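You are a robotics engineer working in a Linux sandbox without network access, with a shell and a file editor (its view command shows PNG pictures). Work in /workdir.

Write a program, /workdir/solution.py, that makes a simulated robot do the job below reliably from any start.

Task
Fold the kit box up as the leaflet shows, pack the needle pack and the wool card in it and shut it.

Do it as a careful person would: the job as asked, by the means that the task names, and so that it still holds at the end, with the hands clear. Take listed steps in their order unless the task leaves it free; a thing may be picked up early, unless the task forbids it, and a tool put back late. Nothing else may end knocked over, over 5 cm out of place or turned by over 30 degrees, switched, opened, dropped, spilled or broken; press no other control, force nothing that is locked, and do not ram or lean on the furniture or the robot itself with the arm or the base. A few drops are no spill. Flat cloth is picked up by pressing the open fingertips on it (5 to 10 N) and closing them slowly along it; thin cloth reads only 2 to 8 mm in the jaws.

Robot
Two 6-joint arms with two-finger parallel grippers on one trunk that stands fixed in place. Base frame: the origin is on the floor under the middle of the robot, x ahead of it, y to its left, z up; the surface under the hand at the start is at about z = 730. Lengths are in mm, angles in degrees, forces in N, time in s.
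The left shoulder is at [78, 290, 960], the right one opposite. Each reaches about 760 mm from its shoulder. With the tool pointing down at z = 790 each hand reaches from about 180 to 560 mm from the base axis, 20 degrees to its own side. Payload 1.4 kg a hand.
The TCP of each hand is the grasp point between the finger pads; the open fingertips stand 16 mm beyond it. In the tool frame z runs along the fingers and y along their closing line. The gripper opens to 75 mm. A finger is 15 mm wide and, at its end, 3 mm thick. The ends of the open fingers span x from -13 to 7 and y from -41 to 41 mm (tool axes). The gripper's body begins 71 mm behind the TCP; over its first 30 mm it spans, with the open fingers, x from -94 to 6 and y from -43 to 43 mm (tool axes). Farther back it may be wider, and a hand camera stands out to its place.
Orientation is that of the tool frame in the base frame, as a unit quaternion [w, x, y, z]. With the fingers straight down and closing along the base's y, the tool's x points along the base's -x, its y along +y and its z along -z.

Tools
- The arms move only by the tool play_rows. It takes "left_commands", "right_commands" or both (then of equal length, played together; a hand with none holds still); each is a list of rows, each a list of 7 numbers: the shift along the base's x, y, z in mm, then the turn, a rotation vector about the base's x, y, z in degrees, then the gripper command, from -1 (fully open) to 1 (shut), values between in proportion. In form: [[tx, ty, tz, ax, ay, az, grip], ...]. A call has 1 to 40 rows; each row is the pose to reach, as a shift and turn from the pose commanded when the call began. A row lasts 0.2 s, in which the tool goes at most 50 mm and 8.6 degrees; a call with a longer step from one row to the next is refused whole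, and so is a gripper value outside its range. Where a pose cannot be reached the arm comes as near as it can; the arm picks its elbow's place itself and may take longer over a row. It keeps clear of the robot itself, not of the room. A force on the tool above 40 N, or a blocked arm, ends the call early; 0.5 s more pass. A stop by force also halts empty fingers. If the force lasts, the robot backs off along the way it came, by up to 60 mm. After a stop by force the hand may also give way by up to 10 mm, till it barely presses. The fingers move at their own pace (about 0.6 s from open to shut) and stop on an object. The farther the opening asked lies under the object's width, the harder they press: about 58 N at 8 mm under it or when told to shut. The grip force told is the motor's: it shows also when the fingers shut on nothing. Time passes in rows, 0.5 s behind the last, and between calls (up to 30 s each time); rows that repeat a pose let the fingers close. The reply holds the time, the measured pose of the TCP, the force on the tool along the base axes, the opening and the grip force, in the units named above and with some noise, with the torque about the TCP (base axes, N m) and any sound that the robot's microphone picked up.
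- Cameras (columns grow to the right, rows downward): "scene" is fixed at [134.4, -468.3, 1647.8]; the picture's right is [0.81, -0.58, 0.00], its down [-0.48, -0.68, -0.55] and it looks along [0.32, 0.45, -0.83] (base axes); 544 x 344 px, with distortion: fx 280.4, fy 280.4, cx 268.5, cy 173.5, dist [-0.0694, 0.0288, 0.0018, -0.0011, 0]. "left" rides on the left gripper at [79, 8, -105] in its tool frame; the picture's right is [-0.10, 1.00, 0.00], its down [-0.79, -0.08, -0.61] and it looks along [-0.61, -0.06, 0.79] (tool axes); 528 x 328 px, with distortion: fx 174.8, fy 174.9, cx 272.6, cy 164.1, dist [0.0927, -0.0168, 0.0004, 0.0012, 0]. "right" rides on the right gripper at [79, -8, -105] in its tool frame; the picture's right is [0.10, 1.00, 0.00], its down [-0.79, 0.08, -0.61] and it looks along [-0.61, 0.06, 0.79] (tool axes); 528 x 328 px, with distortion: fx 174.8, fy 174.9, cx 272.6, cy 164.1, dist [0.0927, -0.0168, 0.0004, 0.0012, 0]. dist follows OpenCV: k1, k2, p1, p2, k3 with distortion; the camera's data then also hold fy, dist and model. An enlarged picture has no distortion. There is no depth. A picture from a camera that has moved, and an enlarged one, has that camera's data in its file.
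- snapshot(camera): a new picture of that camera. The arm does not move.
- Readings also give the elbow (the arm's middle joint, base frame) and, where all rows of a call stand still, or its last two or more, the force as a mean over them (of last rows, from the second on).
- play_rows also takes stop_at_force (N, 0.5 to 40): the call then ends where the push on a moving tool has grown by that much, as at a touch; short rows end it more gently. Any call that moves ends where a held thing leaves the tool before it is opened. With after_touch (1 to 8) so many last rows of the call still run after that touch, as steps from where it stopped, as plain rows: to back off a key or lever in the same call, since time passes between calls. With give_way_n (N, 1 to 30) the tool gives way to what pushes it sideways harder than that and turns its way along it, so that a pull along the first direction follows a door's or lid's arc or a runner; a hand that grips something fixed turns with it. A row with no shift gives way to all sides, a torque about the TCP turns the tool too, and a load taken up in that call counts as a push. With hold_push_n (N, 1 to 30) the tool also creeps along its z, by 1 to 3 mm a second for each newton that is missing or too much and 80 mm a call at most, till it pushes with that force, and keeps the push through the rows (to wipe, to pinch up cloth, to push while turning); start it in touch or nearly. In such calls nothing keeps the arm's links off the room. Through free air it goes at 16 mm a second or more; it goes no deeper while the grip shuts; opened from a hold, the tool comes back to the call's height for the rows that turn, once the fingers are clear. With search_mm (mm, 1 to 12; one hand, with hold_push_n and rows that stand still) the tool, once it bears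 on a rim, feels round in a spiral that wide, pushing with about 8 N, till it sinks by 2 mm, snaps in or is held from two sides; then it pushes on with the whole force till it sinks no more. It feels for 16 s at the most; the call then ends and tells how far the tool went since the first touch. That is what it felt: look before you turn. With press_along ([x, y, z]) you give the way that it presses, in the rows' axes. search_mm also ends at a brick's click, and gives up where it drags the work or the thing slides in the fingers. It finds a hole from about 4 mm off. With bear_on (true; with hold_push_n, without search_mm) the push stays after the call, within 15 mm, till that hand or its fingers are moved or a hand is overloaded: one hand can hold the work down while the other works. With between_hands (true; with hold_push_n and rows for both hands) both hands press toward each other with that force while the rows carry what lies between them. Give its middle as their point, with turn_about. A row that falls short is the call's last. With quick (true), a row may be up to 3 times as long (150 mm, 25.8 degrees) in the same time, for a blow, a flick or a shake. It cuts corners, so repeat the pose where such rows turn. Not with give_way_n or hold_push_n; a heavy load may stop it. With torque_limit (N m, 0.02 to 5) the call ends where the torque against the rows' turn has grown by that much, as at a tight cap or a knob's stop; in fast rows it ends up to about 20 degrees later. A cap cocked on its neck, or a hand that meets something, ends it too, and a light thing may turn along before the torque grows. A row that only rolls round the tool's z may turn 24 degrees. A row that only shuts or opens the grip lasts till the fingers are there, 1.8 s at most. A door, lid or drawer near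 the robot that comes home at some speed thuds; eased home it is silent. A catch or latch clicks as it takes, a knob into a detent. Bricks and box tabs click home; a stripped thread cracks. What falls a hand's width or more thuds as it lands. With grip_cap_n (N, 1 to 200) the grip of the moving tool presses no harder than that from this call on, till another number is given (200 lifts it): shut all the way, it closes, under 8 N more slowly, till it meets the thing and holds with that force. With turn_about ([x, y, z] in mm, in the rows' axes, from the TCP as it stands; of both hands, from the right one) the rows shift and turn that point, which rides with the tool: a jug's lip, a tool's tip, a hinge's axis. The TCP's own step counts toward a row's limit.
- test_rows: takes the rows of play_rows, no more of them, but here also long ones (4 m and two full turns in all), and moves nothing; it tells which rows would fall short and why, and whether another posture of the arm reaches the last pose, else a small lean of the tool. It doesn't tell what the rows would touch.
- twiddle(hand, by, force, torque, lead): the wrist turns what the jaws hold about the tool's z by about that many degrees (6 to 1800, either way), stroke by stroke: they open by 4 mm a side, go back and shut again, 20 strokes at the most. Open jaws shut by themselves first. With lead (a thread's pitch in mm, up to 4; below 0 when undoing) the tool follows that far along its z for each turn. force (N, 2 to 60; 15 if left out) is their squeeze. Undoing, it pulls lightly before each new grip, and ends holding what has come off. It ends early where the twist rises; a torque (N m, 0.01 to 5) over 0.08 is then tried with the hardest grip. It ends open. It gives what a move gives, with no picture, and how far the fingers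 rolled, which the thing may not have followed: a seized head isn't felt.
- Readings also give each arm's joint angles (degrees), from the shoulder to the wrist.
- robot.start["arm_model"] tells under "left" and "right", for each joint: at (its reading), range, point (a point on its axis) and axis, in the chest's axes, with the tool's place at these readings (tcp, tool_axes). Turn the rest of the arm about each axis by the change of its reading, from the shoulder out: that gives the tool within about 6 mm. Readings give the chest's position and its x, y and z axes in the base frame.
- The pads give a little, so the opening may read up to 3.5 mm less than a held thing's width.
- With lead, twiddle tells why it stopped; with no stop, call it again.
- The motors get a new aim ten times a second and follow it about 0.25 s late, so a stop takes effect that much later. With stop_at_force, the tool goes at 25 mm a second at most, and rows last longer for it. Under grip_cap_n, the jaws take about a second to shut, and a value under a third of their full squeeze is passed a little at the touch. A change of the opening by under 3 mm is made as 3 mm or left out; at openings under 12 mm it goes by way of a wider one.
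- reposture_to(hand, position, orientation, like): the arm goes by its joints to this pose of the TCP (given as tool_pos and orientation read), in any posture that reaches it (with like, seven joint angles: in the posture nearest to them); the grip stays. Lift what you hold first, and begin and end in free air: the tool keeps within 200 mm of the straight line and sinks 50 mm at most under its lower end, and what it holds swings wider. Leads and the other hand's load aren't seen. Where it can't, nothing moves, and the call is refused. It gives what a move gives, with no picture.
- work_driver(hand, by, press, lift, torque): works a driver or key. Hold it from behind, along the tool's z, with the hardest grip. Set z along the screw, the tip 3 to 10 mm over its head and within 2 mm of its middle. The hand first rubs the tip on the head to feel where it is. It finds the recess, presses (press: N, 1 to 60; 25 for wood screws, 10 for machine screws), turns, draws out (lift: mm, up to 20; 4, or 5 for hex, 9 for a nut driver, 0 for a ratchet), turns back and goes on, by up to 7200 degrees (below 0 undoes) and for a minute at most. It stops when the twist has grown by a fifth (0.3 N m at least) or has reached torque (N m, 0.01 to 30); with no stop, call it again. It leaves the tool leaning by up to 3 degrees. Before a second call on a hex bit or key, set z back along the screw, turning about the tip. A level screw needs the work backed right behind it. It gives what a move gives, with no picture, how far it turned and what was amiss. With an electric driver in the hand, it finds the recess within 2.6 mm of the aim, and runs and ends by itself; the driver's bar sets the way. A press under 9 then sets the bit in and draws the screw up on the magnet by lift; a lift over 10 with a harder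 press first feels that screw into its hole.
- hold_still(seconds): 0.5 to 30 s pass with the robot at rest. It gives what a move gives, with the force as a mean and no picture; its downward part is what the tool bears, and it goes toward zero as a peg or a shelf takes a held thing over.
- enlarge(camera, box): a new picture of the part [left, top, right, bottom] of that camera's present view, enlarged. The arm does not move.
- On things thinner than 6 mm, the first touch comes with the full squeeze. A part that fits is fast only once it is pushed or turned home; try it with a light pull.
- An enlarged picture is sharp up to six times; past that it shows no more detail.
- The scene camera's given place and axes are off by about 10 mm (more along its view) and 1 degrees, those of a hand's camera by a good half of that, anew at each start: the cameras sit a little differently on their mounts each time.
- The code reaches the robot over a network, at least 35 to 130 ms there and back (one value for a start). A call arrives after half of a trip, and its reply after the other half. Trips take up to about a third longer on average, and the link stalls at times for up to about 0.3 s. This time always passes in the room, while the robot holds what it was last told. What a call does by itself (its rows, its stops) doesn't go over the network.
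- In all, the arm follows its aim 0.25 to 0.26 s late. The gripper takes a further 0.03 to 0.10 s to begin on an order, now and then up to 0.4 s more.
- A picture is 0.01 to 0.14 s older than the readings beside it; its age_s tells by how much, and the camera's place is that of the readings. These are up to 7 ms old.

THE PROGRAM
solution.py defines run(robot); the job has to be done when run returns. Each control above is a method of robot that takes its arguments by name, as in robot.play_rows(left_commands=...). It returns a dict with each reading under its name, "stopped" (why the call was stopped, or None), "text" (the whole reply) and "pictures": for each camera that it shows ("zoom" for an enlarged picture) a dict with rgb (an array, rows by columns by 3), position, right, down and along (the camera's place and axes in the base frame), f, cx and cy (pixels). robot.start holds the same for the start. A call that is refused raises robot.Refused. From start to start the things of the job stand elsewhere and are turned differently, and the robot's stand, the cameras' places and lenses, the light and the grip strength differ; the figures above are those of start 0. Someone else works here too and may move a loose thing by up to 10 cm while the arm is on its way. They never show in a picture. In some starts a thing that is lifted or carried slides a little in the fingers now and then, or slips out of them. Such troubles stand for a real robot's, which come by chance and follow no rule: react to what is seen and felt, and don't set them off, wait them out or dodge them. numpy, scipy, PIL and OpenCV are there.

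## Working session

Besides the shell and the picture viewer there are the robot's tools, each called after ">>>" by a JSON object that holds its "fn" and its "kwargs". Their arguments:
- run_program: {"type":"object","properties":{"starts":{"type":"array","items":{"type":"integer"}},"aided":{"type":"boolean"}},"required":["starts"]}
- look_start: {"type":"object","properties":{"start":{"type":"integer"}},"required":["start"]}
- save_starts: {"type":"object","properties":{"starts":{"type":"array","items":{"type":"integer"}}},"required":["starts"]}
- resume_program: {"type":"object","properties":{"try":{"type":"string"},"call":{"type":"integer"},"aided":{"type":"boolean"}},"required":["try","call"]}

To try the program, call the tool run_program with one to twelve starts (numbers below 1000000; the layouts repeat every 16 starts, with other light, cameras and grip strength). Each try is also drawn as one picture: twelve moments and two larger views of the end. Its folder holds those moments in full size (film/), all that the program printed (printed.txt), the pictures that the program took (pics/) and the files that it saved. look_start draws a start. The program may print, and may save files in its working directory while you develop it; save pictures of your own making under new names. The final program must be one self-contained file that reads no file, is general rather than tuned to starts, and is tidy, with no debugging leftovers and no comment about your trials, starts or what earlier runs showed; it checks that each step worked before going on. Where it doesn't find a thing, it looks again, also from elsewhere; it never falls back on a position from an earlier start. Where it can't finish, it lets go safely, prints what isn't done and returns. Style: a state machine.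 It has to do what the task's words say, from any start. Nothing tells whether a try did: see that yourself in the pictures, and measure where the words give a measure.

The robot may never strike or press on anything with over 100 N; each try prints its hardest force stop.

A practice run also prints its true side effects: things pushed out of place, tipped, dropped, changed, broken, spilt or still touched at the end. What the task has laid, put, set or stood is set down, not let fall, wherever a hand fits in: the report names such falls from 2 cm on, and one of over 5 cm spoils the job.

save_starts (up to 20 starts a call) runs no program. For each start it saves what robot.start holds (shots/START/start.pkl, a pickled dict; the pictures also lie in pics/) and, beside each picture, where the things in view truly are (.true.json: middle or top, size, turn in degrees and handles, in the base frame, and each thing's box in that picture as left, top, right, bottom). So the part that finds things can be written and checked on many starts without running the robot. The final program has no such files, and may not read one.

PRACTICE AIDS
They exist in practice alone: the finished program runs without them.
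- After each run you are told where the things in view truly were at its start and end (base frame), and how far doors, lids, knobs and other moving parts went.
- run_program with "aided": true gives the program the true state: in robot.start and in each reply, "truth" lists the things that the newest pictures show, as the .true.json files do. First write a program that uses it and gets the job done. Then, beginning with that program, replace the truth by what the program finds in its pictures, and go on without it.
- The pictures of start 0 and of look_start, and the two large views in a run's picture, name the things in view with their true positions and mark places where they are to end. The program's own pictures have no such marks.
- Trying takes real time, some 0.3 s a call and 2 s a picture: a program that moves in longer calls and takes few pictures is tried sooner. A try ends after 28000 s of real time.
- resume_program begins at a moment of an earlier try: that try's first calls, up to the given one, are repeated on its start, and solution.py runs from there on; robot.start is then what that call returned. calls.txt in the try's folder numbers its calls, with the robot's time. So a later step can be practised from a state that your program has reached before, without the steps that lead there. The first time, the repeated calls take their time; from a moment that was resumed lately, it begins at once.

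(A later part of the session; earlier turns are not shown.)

```bash
cd /workdir; cat src/e_move.py src/f_fold.py
```

```text
# ---------------------------------------------------------------- getting about and looking

HAND_CAMERA = vec(79, 0, -105)
GAZE = vec(-sind(18), 0, cosd(18))   # the middle of what the fingers leave free of the picture


def fingertip(R, toward, width, tilt=0):
    """The tool point at the end of the pad of the finger that lies toward a direction; if tilted, its low corner."""
    return vec(6 * np.sign(tilt), np.sign(R[:, 1] @ toward) * width / 2, 16)


def leaning(camera_side, lean, toward=None):
    """The tool pointing down, with its wrist leant toward a direction (by default the camera's side)."""
    toward = camera_side if toward is None else toward
    return turn(np.cross(Z, toward) * lean) @ tool_axes(-Z, camera_side)


def bulk(hand, aim):
    """Balls (x, y, z, radius) that cover the hand and, with the last five, the wrist and the forearm."""
    half = aim.width / 2
    tool = [(x, side * y, z, radius) for side in (1, -1) for x, y, z, radius in (
        (0, half + 2, 10, 7), (-10, half + 4, -12, 16), (-14, half + 10, -48, 22), (-50, half + 10, -48, 22),
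        (-18, 25, -86, 30), (-70, 25, -86, 32))]
    tool = vec(*tool, (-44, 0, -125, 38), (*HAND_CAMERA, 25), (40, 0, -100, 12))
    tool[:, :3] = aim.tcp + tool[:, :3] @ aim.R.T
    _, elbow, wrist, centre = forward(hand, inverse(hand, aim.tcp, aim.R)[0])[2]
    return vec(*tool, (*centre, 70), (*wrist, 68), *[(*(wrist + (elbow - wrist) * t), 50) for t in (0.3, 0.6, 1)])


def gap(one, two):
    return np.min(cdist(one[:, :3], two[:, :3]) - one[:, 3:] - two[:, 3])


def clearance(hand, aim, points):
    balls = bulk(hand, aim)[:-5]
    return np.min(cdist(balls[:, :3], points) - balls[:, 3:], initial=100)


def best(options, what):
    """The choice with the highest score among (score, choice) pairs."""
    if not options:
        raise Trouble(f"no way was found to {what}")
    return max(options, key=lambda option: option[0])[1]


class Mover(Body):
    """Free moves round the box, and pictures that keep its model true."""

    def __init__(self, robot):
        super().__init__(robot)
        self.box = None
        self.table_edge, self.far_limit = 0.0, np.inf
        self.framing = {}

    def balls(self, hand):
        return bulk(hand, self.arms[hand].aim)

    def holding(self, hand):
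        return self.arms[hand].aim.force.any()

    def above(self, hand, aim, margin=20):
        """The aim, lifted till the hand and its load pass over the box and over low things."""
        balls = bulk(hand, aim)[:-5]
        if self.carrying:
            balls = np.vstack([balls, [(*(aim.tcp + aim.R @ point), 18) for point in self.carrying]])
        lift = np.max(TABLE + (5 if self.carrying else 45) + balls[:, 3] - balls[:, 2])
        if self.box:
            cloud = self.box.cloud
            reach = (balls[:, 3:] + margin) ** 2 - cdist(balls[:, :2], cloud[:, :2], "sqeuclidean")
            lift = max(lift, np.max(np.where(reach > 0, cloud[:, 2] + np.sqrt(abs(reach)) - balls[:, 2:3], 0)))
        return aim.but(max(lift, 0) * Z)

    def route(self, hand, aim):
        """Up, across by the joints, and down to an aim."""
        arm = self.arms[hand]
        start, end = (arm.reachable(self.above(hand, a.about(TIP).but(force=(0, 0, 0))))
                      for a in (arm.aim.but(width=max(arm.aim.width, aim.width)), aim))
        q0, q1 = arm.joints(start)[0], arm.joints(end)[0]
        count = int(max(abs(q1 - q0).max() / 7, np.linalg.norm(end.place - start.place) / 30)) + 2
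        across = [arm.aim_at(q, start.width) for q in np.linspace(q0, q1, count)]
        heights = np.maximum([self.above(hand, a).place[2] for a in across], min(start.place[2], end.place[2]))
        heights = np.minimum(np.maximum.accumulate(heights), np.maximum.accumulate(heights[::-1])[::-1])
        heights = [heights[max(i - 1, 0):i + 2].max() for i in range(count)]
        way = [a.but((height - a.place[2]) * Z, width=aim.width) for a, height in zip(across, heights)]
        return [start.but(width=arm.aim.width), *map(arm.reachable, way), end, aim]

    def travel(self, hand, aim, yielding=False):
        """Go to an aim through free air. The other hand makes way first, unless it holds the box."""
        way = self.route(hand, aim)
        if not yielding and not self.holding(other(hand)):
            if min(gap(bulk(hand, step), self.balls(other(hand))) for step in way) < 25:
                self.park(other(hand))
        self.arms[hand].trim[:] = 0
        if not self.move(hand, *way, aim, stride=40, swing=7.5):
            raise Trouble(f"the {hand} hand was stopped on its way")

    def park(self, hand):
        place = arm_foot(hand) * (1, 1.6, 1) + 190 * X
        aim = Aim(place - 15 * Z, leaning(unit(arm_foot(hand) - place), 0), OPEN)
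        if np.linalg.norm(self.arms[hand].place() - aim.place) > 30:
            self.travel(hand, aim, yielding=True)

    def approach(self, hand, aim, within=2.0):
        self.travel(hand, aim)
        self.settle(hand, within=within)

    def lift(self, hand, by=40):
        arm = self.arms[hand]
        eased = arm.aim.but(force=(0, 0, 0))
        self.move(hand, eased, arm.reachable(eased.but(by * Z)))

    def let_go(self, hand, width=30, by=45):
        """Open the jaws and draw them back along the fingers."""
        arm = self.arms[hand]
        self.move(hand, arm.aim.but(force=(0, 0, 0), width=width))
        self.move(hand, arm.reachable(arm.aim.but(-by * arm.aim.R[:, 2])))

    def picture(self, hand):
        view = View(self.arms[hand], self.robot.snapshot(camera=hand)["pictures"][hand], self.balls(other(hand)))
        if self.arms[hand].width > OPEN - 3:
            self.framing[hand] = view
        return view

    def viewpoints(self, hand, target, distance):
        """The free poses from which a hand's camera faces a target."""
        arm, home, aims = self.arms[hand], bearing(arm_foot(hand) - target), []
        holder = self.balls(other(hand)) if self.holding(other(hand)) else None
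        for side, lean, roll in product(range(-105, 106, 35), (-15, 5, 25, 42), (-28, 0, 28)):
            R = turn(heading(home + side) * roll) @ leaning(heading(home + side), lean)
            aim = Aim(target, R, OPEN, HAND_CAMERA + distance * GAZE).about(TIP)
            if arm.room([aim]) > 4:
                aim = self.above(hand, aim, 30)
                balls = bulk(hand, aim)
                if (arm.room([aim]) > 4 and np.max(balls[:-5, 0] + balls[:-5, 3]) < self.far_limit
                        and (holder is None or gap(balls, holder) > 35)):
                    aims.append(aim)
        return aims

    def foresee(self, hand, fit, aims):
        return fit.foresee([self.framing[hand].imagined(aim) for aim in aims], self.balls(other(hand)), self.table_edge)

    def look(self, hand, folded=(), touched=()):
        """Measure where the box lies, the creases that were just folded, and those that may have shifted a little."""
        arm, views = self.arms[hand], []
        creases = {**dict.fromkeys(touched, 4.0), **dict.fromkeys(folded, 25.0)}
        wanted = vec(1, 1, 0.4, *[1.2 if name in folded else 4 for name in creases])
        fit = Fit(views, self.box, creases)
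        if not self.holding(other(hand)):
            self.park(other(hand))
        for _ in range(5):
            box = fit.box
            target = 0.3 * box.place(0, 0) + 0.7 * np.mean([box.middle(name) for name in folded or ["floor"]], axis=0)
            aims = self.viewpoints(hand, target, 240) or self.viewpoints(hand, target, 360)
            options = [(-np.sum((doubt / wanted) ** 2) - 0.004 * abs(arm.joints(aim)[0] - arm.q).max(), aim)
                       for aim, (doubt, _) in zip(aims, self.foresee(hand, fit, aims))]
            self.travel(hand, best(options, "look at the box"))
            views.append(self.picture(hand))
            fit = Fit(views, self.box, creases).search().refine()
            if fit.share < 0.7:
                views = views[-1:]
                moved = Fit(views, self.box, place=(40, 40, 16)).search((1, 0.5, 0.25, 0.12)).box
                fit = Fit(views, moved, creases).search().refine()
            if fit.share >= 0.7 and fit.count > 40:
                self.box = fit.box.but({name: self.box.angles[name] for name in creases})
                if len(views) > bool(folded) and np.all(np.sqrt(np.diag(fit.covariance)) < 3 * wanted):
                    self.box = fit.box
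                    return
        raise Trouble("the box does not show as it should")


# ---------------------------------------------------------------- handling the card

def astride(crease, roll, tilt, camera_side):
    """The tool with its jaws across a crease, leant out over the flap by roll and along the crease by tilt."""
    along = np.cross(Z, crease.out)
    return turn(along * roll) @ leaning(along * np.sign(along @ camera_side), tilt)


class Stroke:
    """One finger stands on the card inside a crease; the other takes the flap's edge and rolls it over.

    A low flap only comes up part of the way. A high one is then squeezed on to the peak angle.
    """

    def __init__(self, flap, side, tilt, roll, peak, widest):
        length, start = flap.length, max(flap.angle, 0)
        self.flap, self.side, self.tilt, self.low = flap, side, tilt, start < 18
        self.load, self.cap = (22, 12) if start < 27 else (25, 20)
        self.foot = min(length, (64 if self.low else 67) - length * cosd(max(0, start - 8)), 10 + start, widest)
        roll, bite = min(roll, asind((length - 9) / self.foot)), min(length * sind(start), 0.47 * length)
        first = -3 if self.low else next(
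            angle for angle in np.arange(0, 90, 0.5)
            if length * sind(start - angle) - self.foot * sind(angle) < bite + 0.1 or angle >= roll)
        squeeze, self.way = 14 if self.low else 9, []
        for angle in np.linspace(first, roll, int((roll - first) / 7) + 2):
            rise = min(length, bite + self.foot * sind(angle))
            span = np.sqrt(length ** 2 - rise ** 2) + self.foot * cosd(angle) + 1.5
            self.way.append(self.stand(angle, span).but(width=span - squeeze))
        self.opened = self.stand(first, min(OPEN, self.way[0].width + squeeze + 12))
        self.released = self.stand(roll, OPEN)
        self.peak, self.closing = roll + asind(rise / length), rise > length * sind(55)
        if self.closing:
            self.peak = min(peak, roll + 94 + asind((self.foot * cosd(roll) - 2.4) / length))
            last = (self.foot * sind(self.peak) + 1.5 + 3 * sind(roll) * cosd(self.peak)) / sind(self.peak - roll)
            self.way += [self.stand(roll, width) for width in np.linspace(self.way[-1].width, last, 4)[1:]]
        self.roll = roll

    def stand(self, roll, width):
        R, inward = astride(self.flap, -roll, self.tilt, self.side), -self.flap.out
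        return Aim(self.flap.point + self.foot * inward + (CARD / 2 + 3 * sind(max(roll, 0))) * Z, R, width,
                   fingertip(R, inward, width, self.tilt), -self.load * Z)


def along_flap(flap, side, slope, depth):
    """The shut fingers on a flap of this slope, so deep from its edge."""
    return Aim(flap.at(slope, flap.length - depth), astride(flap, 90 - slope, 0, side), 0)


def pull_way(box, shift, depth, slope):
    """Holding the inner wall, draw the front wall up against the ears."""
    way, start = [], box.angles["front wall"]
    for t in np.linspace(0, 1, 13)[1:]:
        angle = start + (90 - start) * t
        folded = box.but({"front wall": angle})
        inner, wall = folded.flap("inner wall", shift), folded.flap("front wall")
        R = astride(inner, (90 - slope) * (1 - t) - 10 * t, 0, -box.away)
        way.append(Aim(inner.point, R, 0, TIP + (inner.length - depth) * Z,
                       (0.5 + 4.3 * t) * wall.normal(angle) - 3.5 * (1 - t) * wall.radial(angle)))
    return way


def carry_way(box, shift):
    """With one open finger, bring the front wall upright and the inner wall over the ears."""
    rest, top, inner = (box.angles[name] for name in FRONT)
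    way = []
    for *angles, push in ((rest, top, inner, 0), (65, top + 3, inner + 2, 1), (78, top + 8, inner + 4, 2),
                          (88, top + 15, inner + 8, 2.5), (88, top + 25, inner + 15, 3), (88, 82, inner + 25, 3.5),
                          (88, 92, 50, 4)):
        flap = box.but(dict(zip(FRONT, angles))).flap("inner wall", shift)
        R = astride(flap, 40, 0, -box.away)
        way.append(Aim(flap.face(flap.angle, 28), R, 46, fingertip(R, box.back, 48), push * flap.normal(flap.angle)))
    return way


def lid_push(box, back_wall, lid, push=0.0, pull=0.0):
    """The shut fingertips on the outside of the lid, at these angles of the back wall and of the lid."""
    flap = box.but({"back wall": back_wall, "lid": lid}).flap("lid")
    R = astride(flap, max(114 - flap.angle, 15), 0, -box.away)
    return Aim(flap.face(flap.angle, 65), R, 0, fingertip(R, -flap.out, 5),
               push * flap.normal(flap.angle) + pull * flap.radial(flap.angle))


def cup(box, lean, depth=None, out=0.0, force=(0, 0, 0), width=13):
    """The jaws astride the top of the front wall, so that the inner finger is a ramp for the lid's flap."""
    R, depth = leaning(-box.away, lean, -box.back), depth or width * sind(lean)
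    return Aim(box.place(0, -78 - out, 54 - depth), R, width, fingertip(R, -box.back, width), force)


class Folder(Mover):
    """The handgrips that fold the box. Each leaves in the model the angles that it should have made."""

    def press(self, hand, aim, force, yielding=False):
        """Come down on the card and bear on it."""
        self.travel(hand, aim.but(8 * Z), yielding)
        self.settle(hand, within=2)
        self.move(hand, aim.but(-3 * Z), aim.but(force=-force * Z), stride=6)

    def hold(self, hand, places, work, force):
        """Hold the box down at one of these places, as far as may be from the other hand's work."""
        arm, busy, options = self.arms[hand], np.vstack([bulk(other(hand), aim) for aim in work]), []
        for place, side, lean in product(places, range(-90, 91, 30), (0, 15, 30)):
            R = leaning(heading(bearing(arm_foot(hand) - place) + side), lean)
            aim = Aim(place, R, 0, fingertip(R, X, 0, lean))
            room = arm.room([aim.but(force=-force * Z), aim.but(80 * Z)])
            if room > 3:
                walls = self.box.standing[self.box.standing[:, 2] > place[2] + 6]
                options.append((min(gap(bulk(hand, aim), busy), 60) + 0.3 * min(room, 30)
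                                + 3 * min(clearance(hand, aim, walls), 8), aim))
        self.press(hand, best(options, "hold the box down"), force, yielding=True)

    def work(self, hand, *aims, stride=10, swing=6, **options):
        """Move one hand while the other, which holds the box down, takes up its push."""
        hold, path = self.arms[other(hand)].aim, self.arms[hand].path(aims, stride, swing)
        counter = [hold.but(force=(*-0.7 * aim.force[:2], hold.force[2])) for aim in path]
        return self.move_both({hand: path, other(hand): counter}, stride=50, swing=9, **options)

    def slide(self, goal, load=10):
        """Bear on the floor of the box with open fingers and slide it to another place. Gives the hand."""
        stages, options = [self.box.toward(goal, share) for share in np.linspace(0, 1, 4)], []
        for hand, spot, side, lean in product(HANDS, (-35, 0, 35), range(0, 360, 30), (0, 15, 30)):
            way = [Aim(box.place(0, spot, CARD), leaning(heading(box.yaw + side), lean), 70,
                       TIP + 6 * np.sign(lean) * X, -load * Z) for box in stages]
            room = self.arms[hand].room(way + [aim.but(70 * Z, force=(0, 0, 0)) for aim in way[::3]])
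            if room > 3:
                options.append((min(room, 25) + 3 * min(clearance(hand, way[0], self.box.standing), 8)
                                - 0.05 * abs(spot) - 0.1 * lean, (hand, way)))
        hand, way = best(options, "slide the box")
        arm = self.arms[hand]
        self.press(hand, way[0].but(force=(0, 0, 0)), load)
        self.move(hand, *way[1:], stride=15, swing=3)
        for _ in range(4):
            lag = (way[-1].place - arm.place(way[-1].point)) * (1, 1, 0)
            if np.linalg.norm(lag) < 5:
                break
            self.move(hand, arm.reachable(arm.aim.but(lag)).but(force=-load * Z), stride=15)
        arm.rest()
        self.lift(hand, 20)
        self.box = goal
        return hand

    def plan_stroke(self, name, hands, spots, peak, widest):
        """The hand and the stroke that fold a crease farthest within the arms' limits."""
        options = []
        for spot in spots:
            flap = self.box.flap(name, spot)
            along = np.cross(Z, flap.out)
            others = self.box.standing[np.linalg.norm(np.cross(self.box.standing - flap.point, along), axis=1) > 58]
            rolls = {min(roll, peak - 95) for roll in ((45, 39, 33, 28) if flap.angle >= 27 else (33, 28))}
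            for hand, facing, tilt, roll in product(hands, (1, -1), (0, 15, 28), rolls):
                arm, stroke = self.arms[hand], Stroke(flap, facing * along, tilt, roll, peak, widest)
                loaded = [stroke.opened, stroke.way[len(stroke.way) // 2], stroke.way[-1]]
                free = [aim.but(55 * Z, force=(0, 0, 0)) for aim in (stroke.opened, stroke.released)]
                if min(arm.joints(aim)[1] for aim in loaded + free) > 0:
                    loaded = [arm.bearable(aim) for aim in loaded]
                    room, load = arm.room(loaded + free), min(-aim.force[2] for aim in loaded)
                    free_way = min(clearance(hand, aim, others) for aim in (stroke.opened, stroke.released))
                    options.append((5 * min(room, 8) + 0.05 * min(room, 40) + stroke.roll - 0.2 * tilt + 1.5 * load
                                    + 2 * min(free_way, 5), (hand, stroke)))
        return best(options, f"fold the {name}")

    def stroke(self, name, hands, spots, peak, widest=np.inf):
        """Fold a level crease by one stroke. Gives the hand."""
        hand, stroke = self.plan_stroke(name, hands, spots, peak, widest)
        arm = self.arms[hand]
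        opened, *way, released = [arm.bearable(aim) for aim in (stroke.opened, *stroke.way, stroke.released)]
        if stroke.low:
            opened, way[0] = (aim.about(aim.point * (1, 0, 1)) for aim in (opened, way[0]))
        self.approach(hand, opened.but(6 * Z, force=(0, 0, 0)), within=1.2)
        self.move(hand, opened.but(-3 * Z, force=(0, 0, 0)), opened.but(force=opened.force / 3), stride=9)
        self.move(hand, opened)
        self.move(hand, way[0], grip_cap_n=stroke.cap)
        for first in range(1, len(way), 2):
            self.move(hand, *way[first:first + 2], swing=8)
        self.wait(3 if stroke.closing else 0.5)
        self.move(hand, released.but(force=0.55 * released.force))
        self.move(hand, released.but(force=-2 * Z))
        self.move(hand, released.but(8 * Z, force=(0, 0, 0)), released.but(55 * Z, force=(0, 0, 0)))
        self.box = self.box.but({name: max(self.box.angles[name], springback(stroke.peak))})
        return hand

    def ear_way(self, hand, name, peak):
        """The poses that take an ear from above and turn it in, with the camera on the side that suits the arm."""
        side, start = PANELS[name][0], self.box.angles[name]
        box = self.box.but({side: np.clip(self.box.angles[side], 80, 89)})
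        crease, axis = box.crease(name), box.crease(side).radial(box.angles[side])
        options = []
        for ahead, (facing, radius) in product(range(0, 61, 10), ((-1, 43), (1, 47))):
            way = [Aim(crease.at(angle, radius) + 6 * axis, tool_axes(-axis, facing * crease.radial(angle)), 0)
                   for angle in np.linspace(start + ahead, peak, 16)]
            aside = max(0, crease.length * sind(ahead) - 22)
            way.insert(0, way[0].but(-aside * crease.normal(start + ahead), width=min(40 + ahead, OPEN)))
            options.append((min(self.arms[hand].room(way), 4), way))
        return best(options, f"fold the {name}")

    def fold_ear(self, hand, name, peak):
        way = self.ear_way(hand, name, peak)
        self.approach(hand, way[0].but(-28 * way[0].R[:, 2]))
        self.move(hand, way[0], stride=14)
        self.move(hand, way[1].but(width=12))
        if self.grip(hand, 0, cap=30) > 1:
            self.move(hand, *way[1:], swing=8)
            self.wait(5)
            turned = [np.linalg.norm(rotvec(aim.R @ way[-1].R.T)) for aim in way]
            self.move(hand, *[aim for aim, angle in zip(way[:0:-1], turned[:0:-1]) if angle < 68], swing=8)
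            self.box = self.box.but({name: springback(peak)})
        self.let_go(hand, 20, 35)

    def pull_front(self, hand):
        """Take the lifted inner wall by its faces, and with it bend the front wall up."""
        box, arm, shift = self.box, self.arms[hand], -20 * self.box.away
        flap = box.flap("inner wall", shift)
        slope = min(flap.angle + 30, 90)
        edge, along = flap.face(flap.angle, flap.length), flap.radial(slope)
        overlap = min(max(20 - flap.length + (edge - flap.point) @ along, 15), (edge[2] - TABLE - 2) / sind(slope))
        half = overlap * np.tan(np.radians(slope - flap.angle)) / 2
        first = along_flap(flap, -box.away, slope, 0).but(place=edge - overlap * along + half * flap.normal(slope),
                                                          width=2 * half + 22)
        before = first.but((overlap + 8) * along)
        self.travel(hand, self.above(hand, before))
        self.hold(other(hand), [box.place(x, 45, CARD) for x in (-15, 0, 15)], pull_way(box, shift, 20, slope), 15)
        self.approach(hand, before)
        self.move(hand, first, stride=12)
        self.settle(hand, within=1.2)
        if self.grip(hand, 0, cap=20) > 1:
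            depth = overlap
            if arm.width < 5:
                depth = np.clip(flap.length - (arm.place()[2] - flap.point[2]) / sind(slope), overlap - 4, overlap + 12)
            self.move(hand, along_flap(flap, -box.away, slope, depth), stride=10, grip_cap_n=200)
            way = pull_way(box, shift, depth, slope)
            for part in (way[:4], way[4:8], way[8:]):
                self.move(hand, *part, stride=12)
            self.wait(4)
            self.move(hand, *[aim.but(force=aim.force * k) for aim, k in zip(way[10:5:-1], (0.7, 0.5, 0.3, 0.1, 0))])
            self.box = box.but({"front wall": 49, "inner wall": 26})
        self.let_go(hand, 36)
        self.lift(other(hand), 70)

    def bend_wall_top(self, hand):
        """Clamp the inner wall and the wall top together, and bend the crease below them."""
        box = self.box
        wall, slope = box.flap("front wall", -5 * box.away), box.angles["front wall"] + box.angles["wall top"]
        slope += 0.87 * box.angles["inner wall"]

        def clamp(angle, width=0, down=0):
            R = astride(wall, 90 - angle, 15, -box.away)
            return Aim(wall.at(wall.angle, wall.length), R, width, TIP - Z, -down * Z)

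        before = clamp(slope, 28).but(66 * wall.radial(slope))
        way = [clamp(angle, down=4) for angle in np.linspace(slope, wall.angle + 81, 4)[1:]]
        self.travel(hand, self.above(hand, before))
        self.hold(other(hand), [box.place(0, 170, CARD)], way, 15)
        self.approach(hand, before)
        self.move(hand, clamp(slope, 28), stride=15)
        self.settle(hand, within=1.2)
        if self.grip(hand, 0, cap=40) > 1:
            for aim in way:
                self.move(hand, aim)
            self.wait(2)
            self.move(hand, clamp(wall.angle + 51, down=1))
            self.box = box.but({"front wall": wall.angle - 7, "wall top": 41, "inner wall": 16})
        self.let_go(hand, 26, 65)
        self.lift(other(hand), 40)

    def lock_front(self, hand):
        """Carry the inner wall over the ears, and squeeze it against the front wall."""
        box, shift = self.box, -20 * self.box.away
        way, wall = carry_way(box, shift), box.flap("front wall", shift)

        def squeeze(height, width, lean=0, push=0.0, down=0.0):
            R = astride(wall, lean, 0, -box.away)
            return Aim(wall.face(90, height - CARD / 2), R, width, fingertip(R, -box.back, width),
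                       push * box.back - down * Z)

        before = way[0].but(-15 * box.back)
        self.travel(hand, self.above(hand, before))
        self.hold(other(hand), [box.place(x, 50, CARD) for x in (-15, 0, 15)], [*way, squeeze(12, 20)], 16)
        self.approach(hand, before)
        for aim in way:
            self.work(hand, aim)
        for step in ((32, 50, 28, 4.5), (30, 47, 15, 4.5), (24, 43, 4, 4), (17, 37, 0, 3), (12, 29, 0, 2)):
            self.work(hand, squeeze(*step, 1.5), grip_cap_n=25)
        self.work(hand, squeeze(11, 20, push=2))
        self.work(hand, squeeze(11, 10, push=1).but(width=0), grip_cap_n=200)
        self.work(hand, squeeze(9, 10, push=1, down=3).but(width=0), grip_cap_n=5)
        self.wait(1)
        self.work(hand, squeeze(11, 10).but(width=30), grip_cap_n=200)
        self.box = box.but(LOCKED)
        self.let_go(hand, 30, 65)
        self.lift(other(hand), 70)

    def press_wall_top(self, hand, across):
        self.press(hand, Aim(self.box.place(across, -73, 55), leaning(-self.box.away, 0), 0), 12)
        self.wait(1)
        self.lift(hand)

    def lift_lid(self, hand):
        """Raise the lid by its near wing, so that the back wall's crease begins to give."""
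        box, name, way = self.box, self.box.pair("lid wing")[1], []
        start, lid = box.angles["back wall"], box.angles["lid"]
        for angle in np.linspace(start, 44, 8):
            raised = box.but({"back wall": angle, "lid": lid + min((angle - start) / 2, 8), name: 90})
            flap = raised.flap("lid")
            along, normal = flap.radial(flap.angle), flap.normal(flap.angle)
            way.append(Aim(raised.crease(name).point + 10 * along + 22 * normal,
                           tool_axes(-normal * cosd(22) - along * sind(22), along), 0))
        before = way[0].but(-32 * way[0].R[:, 2], width=26)
        self.travel(hand, self.above(hand, before))
        self.hold(other(hand), [box.place(x, -10, CARD) for x in (-15, 0, 15)], way, 12)
        self.approach(hand, before)
        self.move(hand, way[0].but(width=26))
        if self.grip(hand, 0, cap=30) > 1:
            self.move(hand, *way)
            self.wait(2)
            self.move(hand, *way[6:2:-1])
            self.box = box.but({"back wall": 12})
        self.let_go(hand, 22, 45)
        self.lift(other(hand), 70)

    def sweep_lid(self, hand):
        """With the back of the shut fingers under the lid's end, bend the back wall upright."""
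        box, way = self.box, []
        start, lid = box.angles["back wall"], box.angles["lid"]
        R = astride(box.flap("lid"), 48, 0, -box.away)
        for angle in np.linspace(start, 91, 8):
            flap = box.but({"back wall": angle, "lid": lid + min(9, (angle - start) / 3)}).flap("lid", -15 * box.away)
            force = (min((angle - start) / 20, 1.3) * flap.normal(flap.angle)
                     - np.clip((55 - flap.angle) / 10, 0, 2) * flap.radial(flap.angle))
            way.append(Aim(flap.face(flap.angle, 143) - 20 * flap.radial(max(62, flap.angle)), R, 0,
                           fingertip(R, -box.back, 6), force))
        before = way[0].but(25 * box.back, force=(0, 0, 0))
        self.travel(hand, self.above(hand, before))
        self.hold(other(hand), [box.place(x, -10, CARD) for x in (-15, 0, 15)], way, 12)
        self.approach(hand, before)
        self.work(hand, *way, stride=25)
        self.wait(4)
        self.work(hand, *[aim.but(force=0.3 * aim.force) for aim in way[:1:-1]], stride=25)
        self.move(hand, self.arms[hand].aim.but(40 * box.back, force=(0, 0, 0)))
        self.box = box.but({"back wall": 42})
        self.lift(other(hand), 70)

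    def shut_lid(self, hand):
        """Push the lid over while the other hand holds the front wall and leads the flap in behind it."""
        box, guide = self.box, other(hand)
        rest, lid = box.angles["back wall"] + 4, box.angles["lid"]
        first = lid_push(box, rest, lid)

        def step(aim, lean, down):
            counter = 1.2 * box.back - down * Z - 0.8 * aim.force * (1, 1, 0)
            self.move_both({hand: [aim], guide: [cup(box, lean, force=counter)]}, stride=12)

        self.travel(hand, first.but(30 * box.back - 70 * first.R[:, 2]))
        self.move(hand, first.but(30 * box.back))
        self.travel(guide, cup(box, 42, 5.7, 12))
        self.settle(guide, hand, within=1.2)
        self.move(guide, cup(box, 42, 5.7, -2.5), stride=8, grip_cap_n=200)
        self.move(guide, cup(box, 42, 10, -2))
        self.move(guide, cup(box, 42, force=1.2 * box.back - 10 * Z))
        self.move(hand, first)
        for wall, angle, push, pull, lean, down in (
                (62, 3, 0.7, 0, 42, 10), (88, 12, 1.9, 0, 42, 10), (90, 25, 2, 0.6, 42, 10), (90, 38, 2, 1.1, 42, 10),
                (90, 50, 2.2, 1.2, 42, 7), (90, 62, 2.6, 1.2, 42, 7), (90, 63, 3.5, 1, 32, 5), (90, 66, 7, 1, 20, 4),
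                (90, 72, 13, 0, 20, 3), (90, 78, 13, -1, 23, 2), (90, 82, 11, -1, 28, 2), (90, 84, 6, -1, 47, 0)):
            step(lid_push(box, max(wall, rest), max(angle, lid), push, pull), lean, down)
        ramp = self.arms[guide].aim
        self.move(guide, ramp.but(-35 * ramp.R[:, 2], force=(0, 0, 0)))
        self.move(hand, lid_push(box, 90, 89, 6))
        self.wait(2)
        self.box = box.but({"back wall": 89, "lid": 92, "lid flap": 86})
        self.lift(hand, 50)
```

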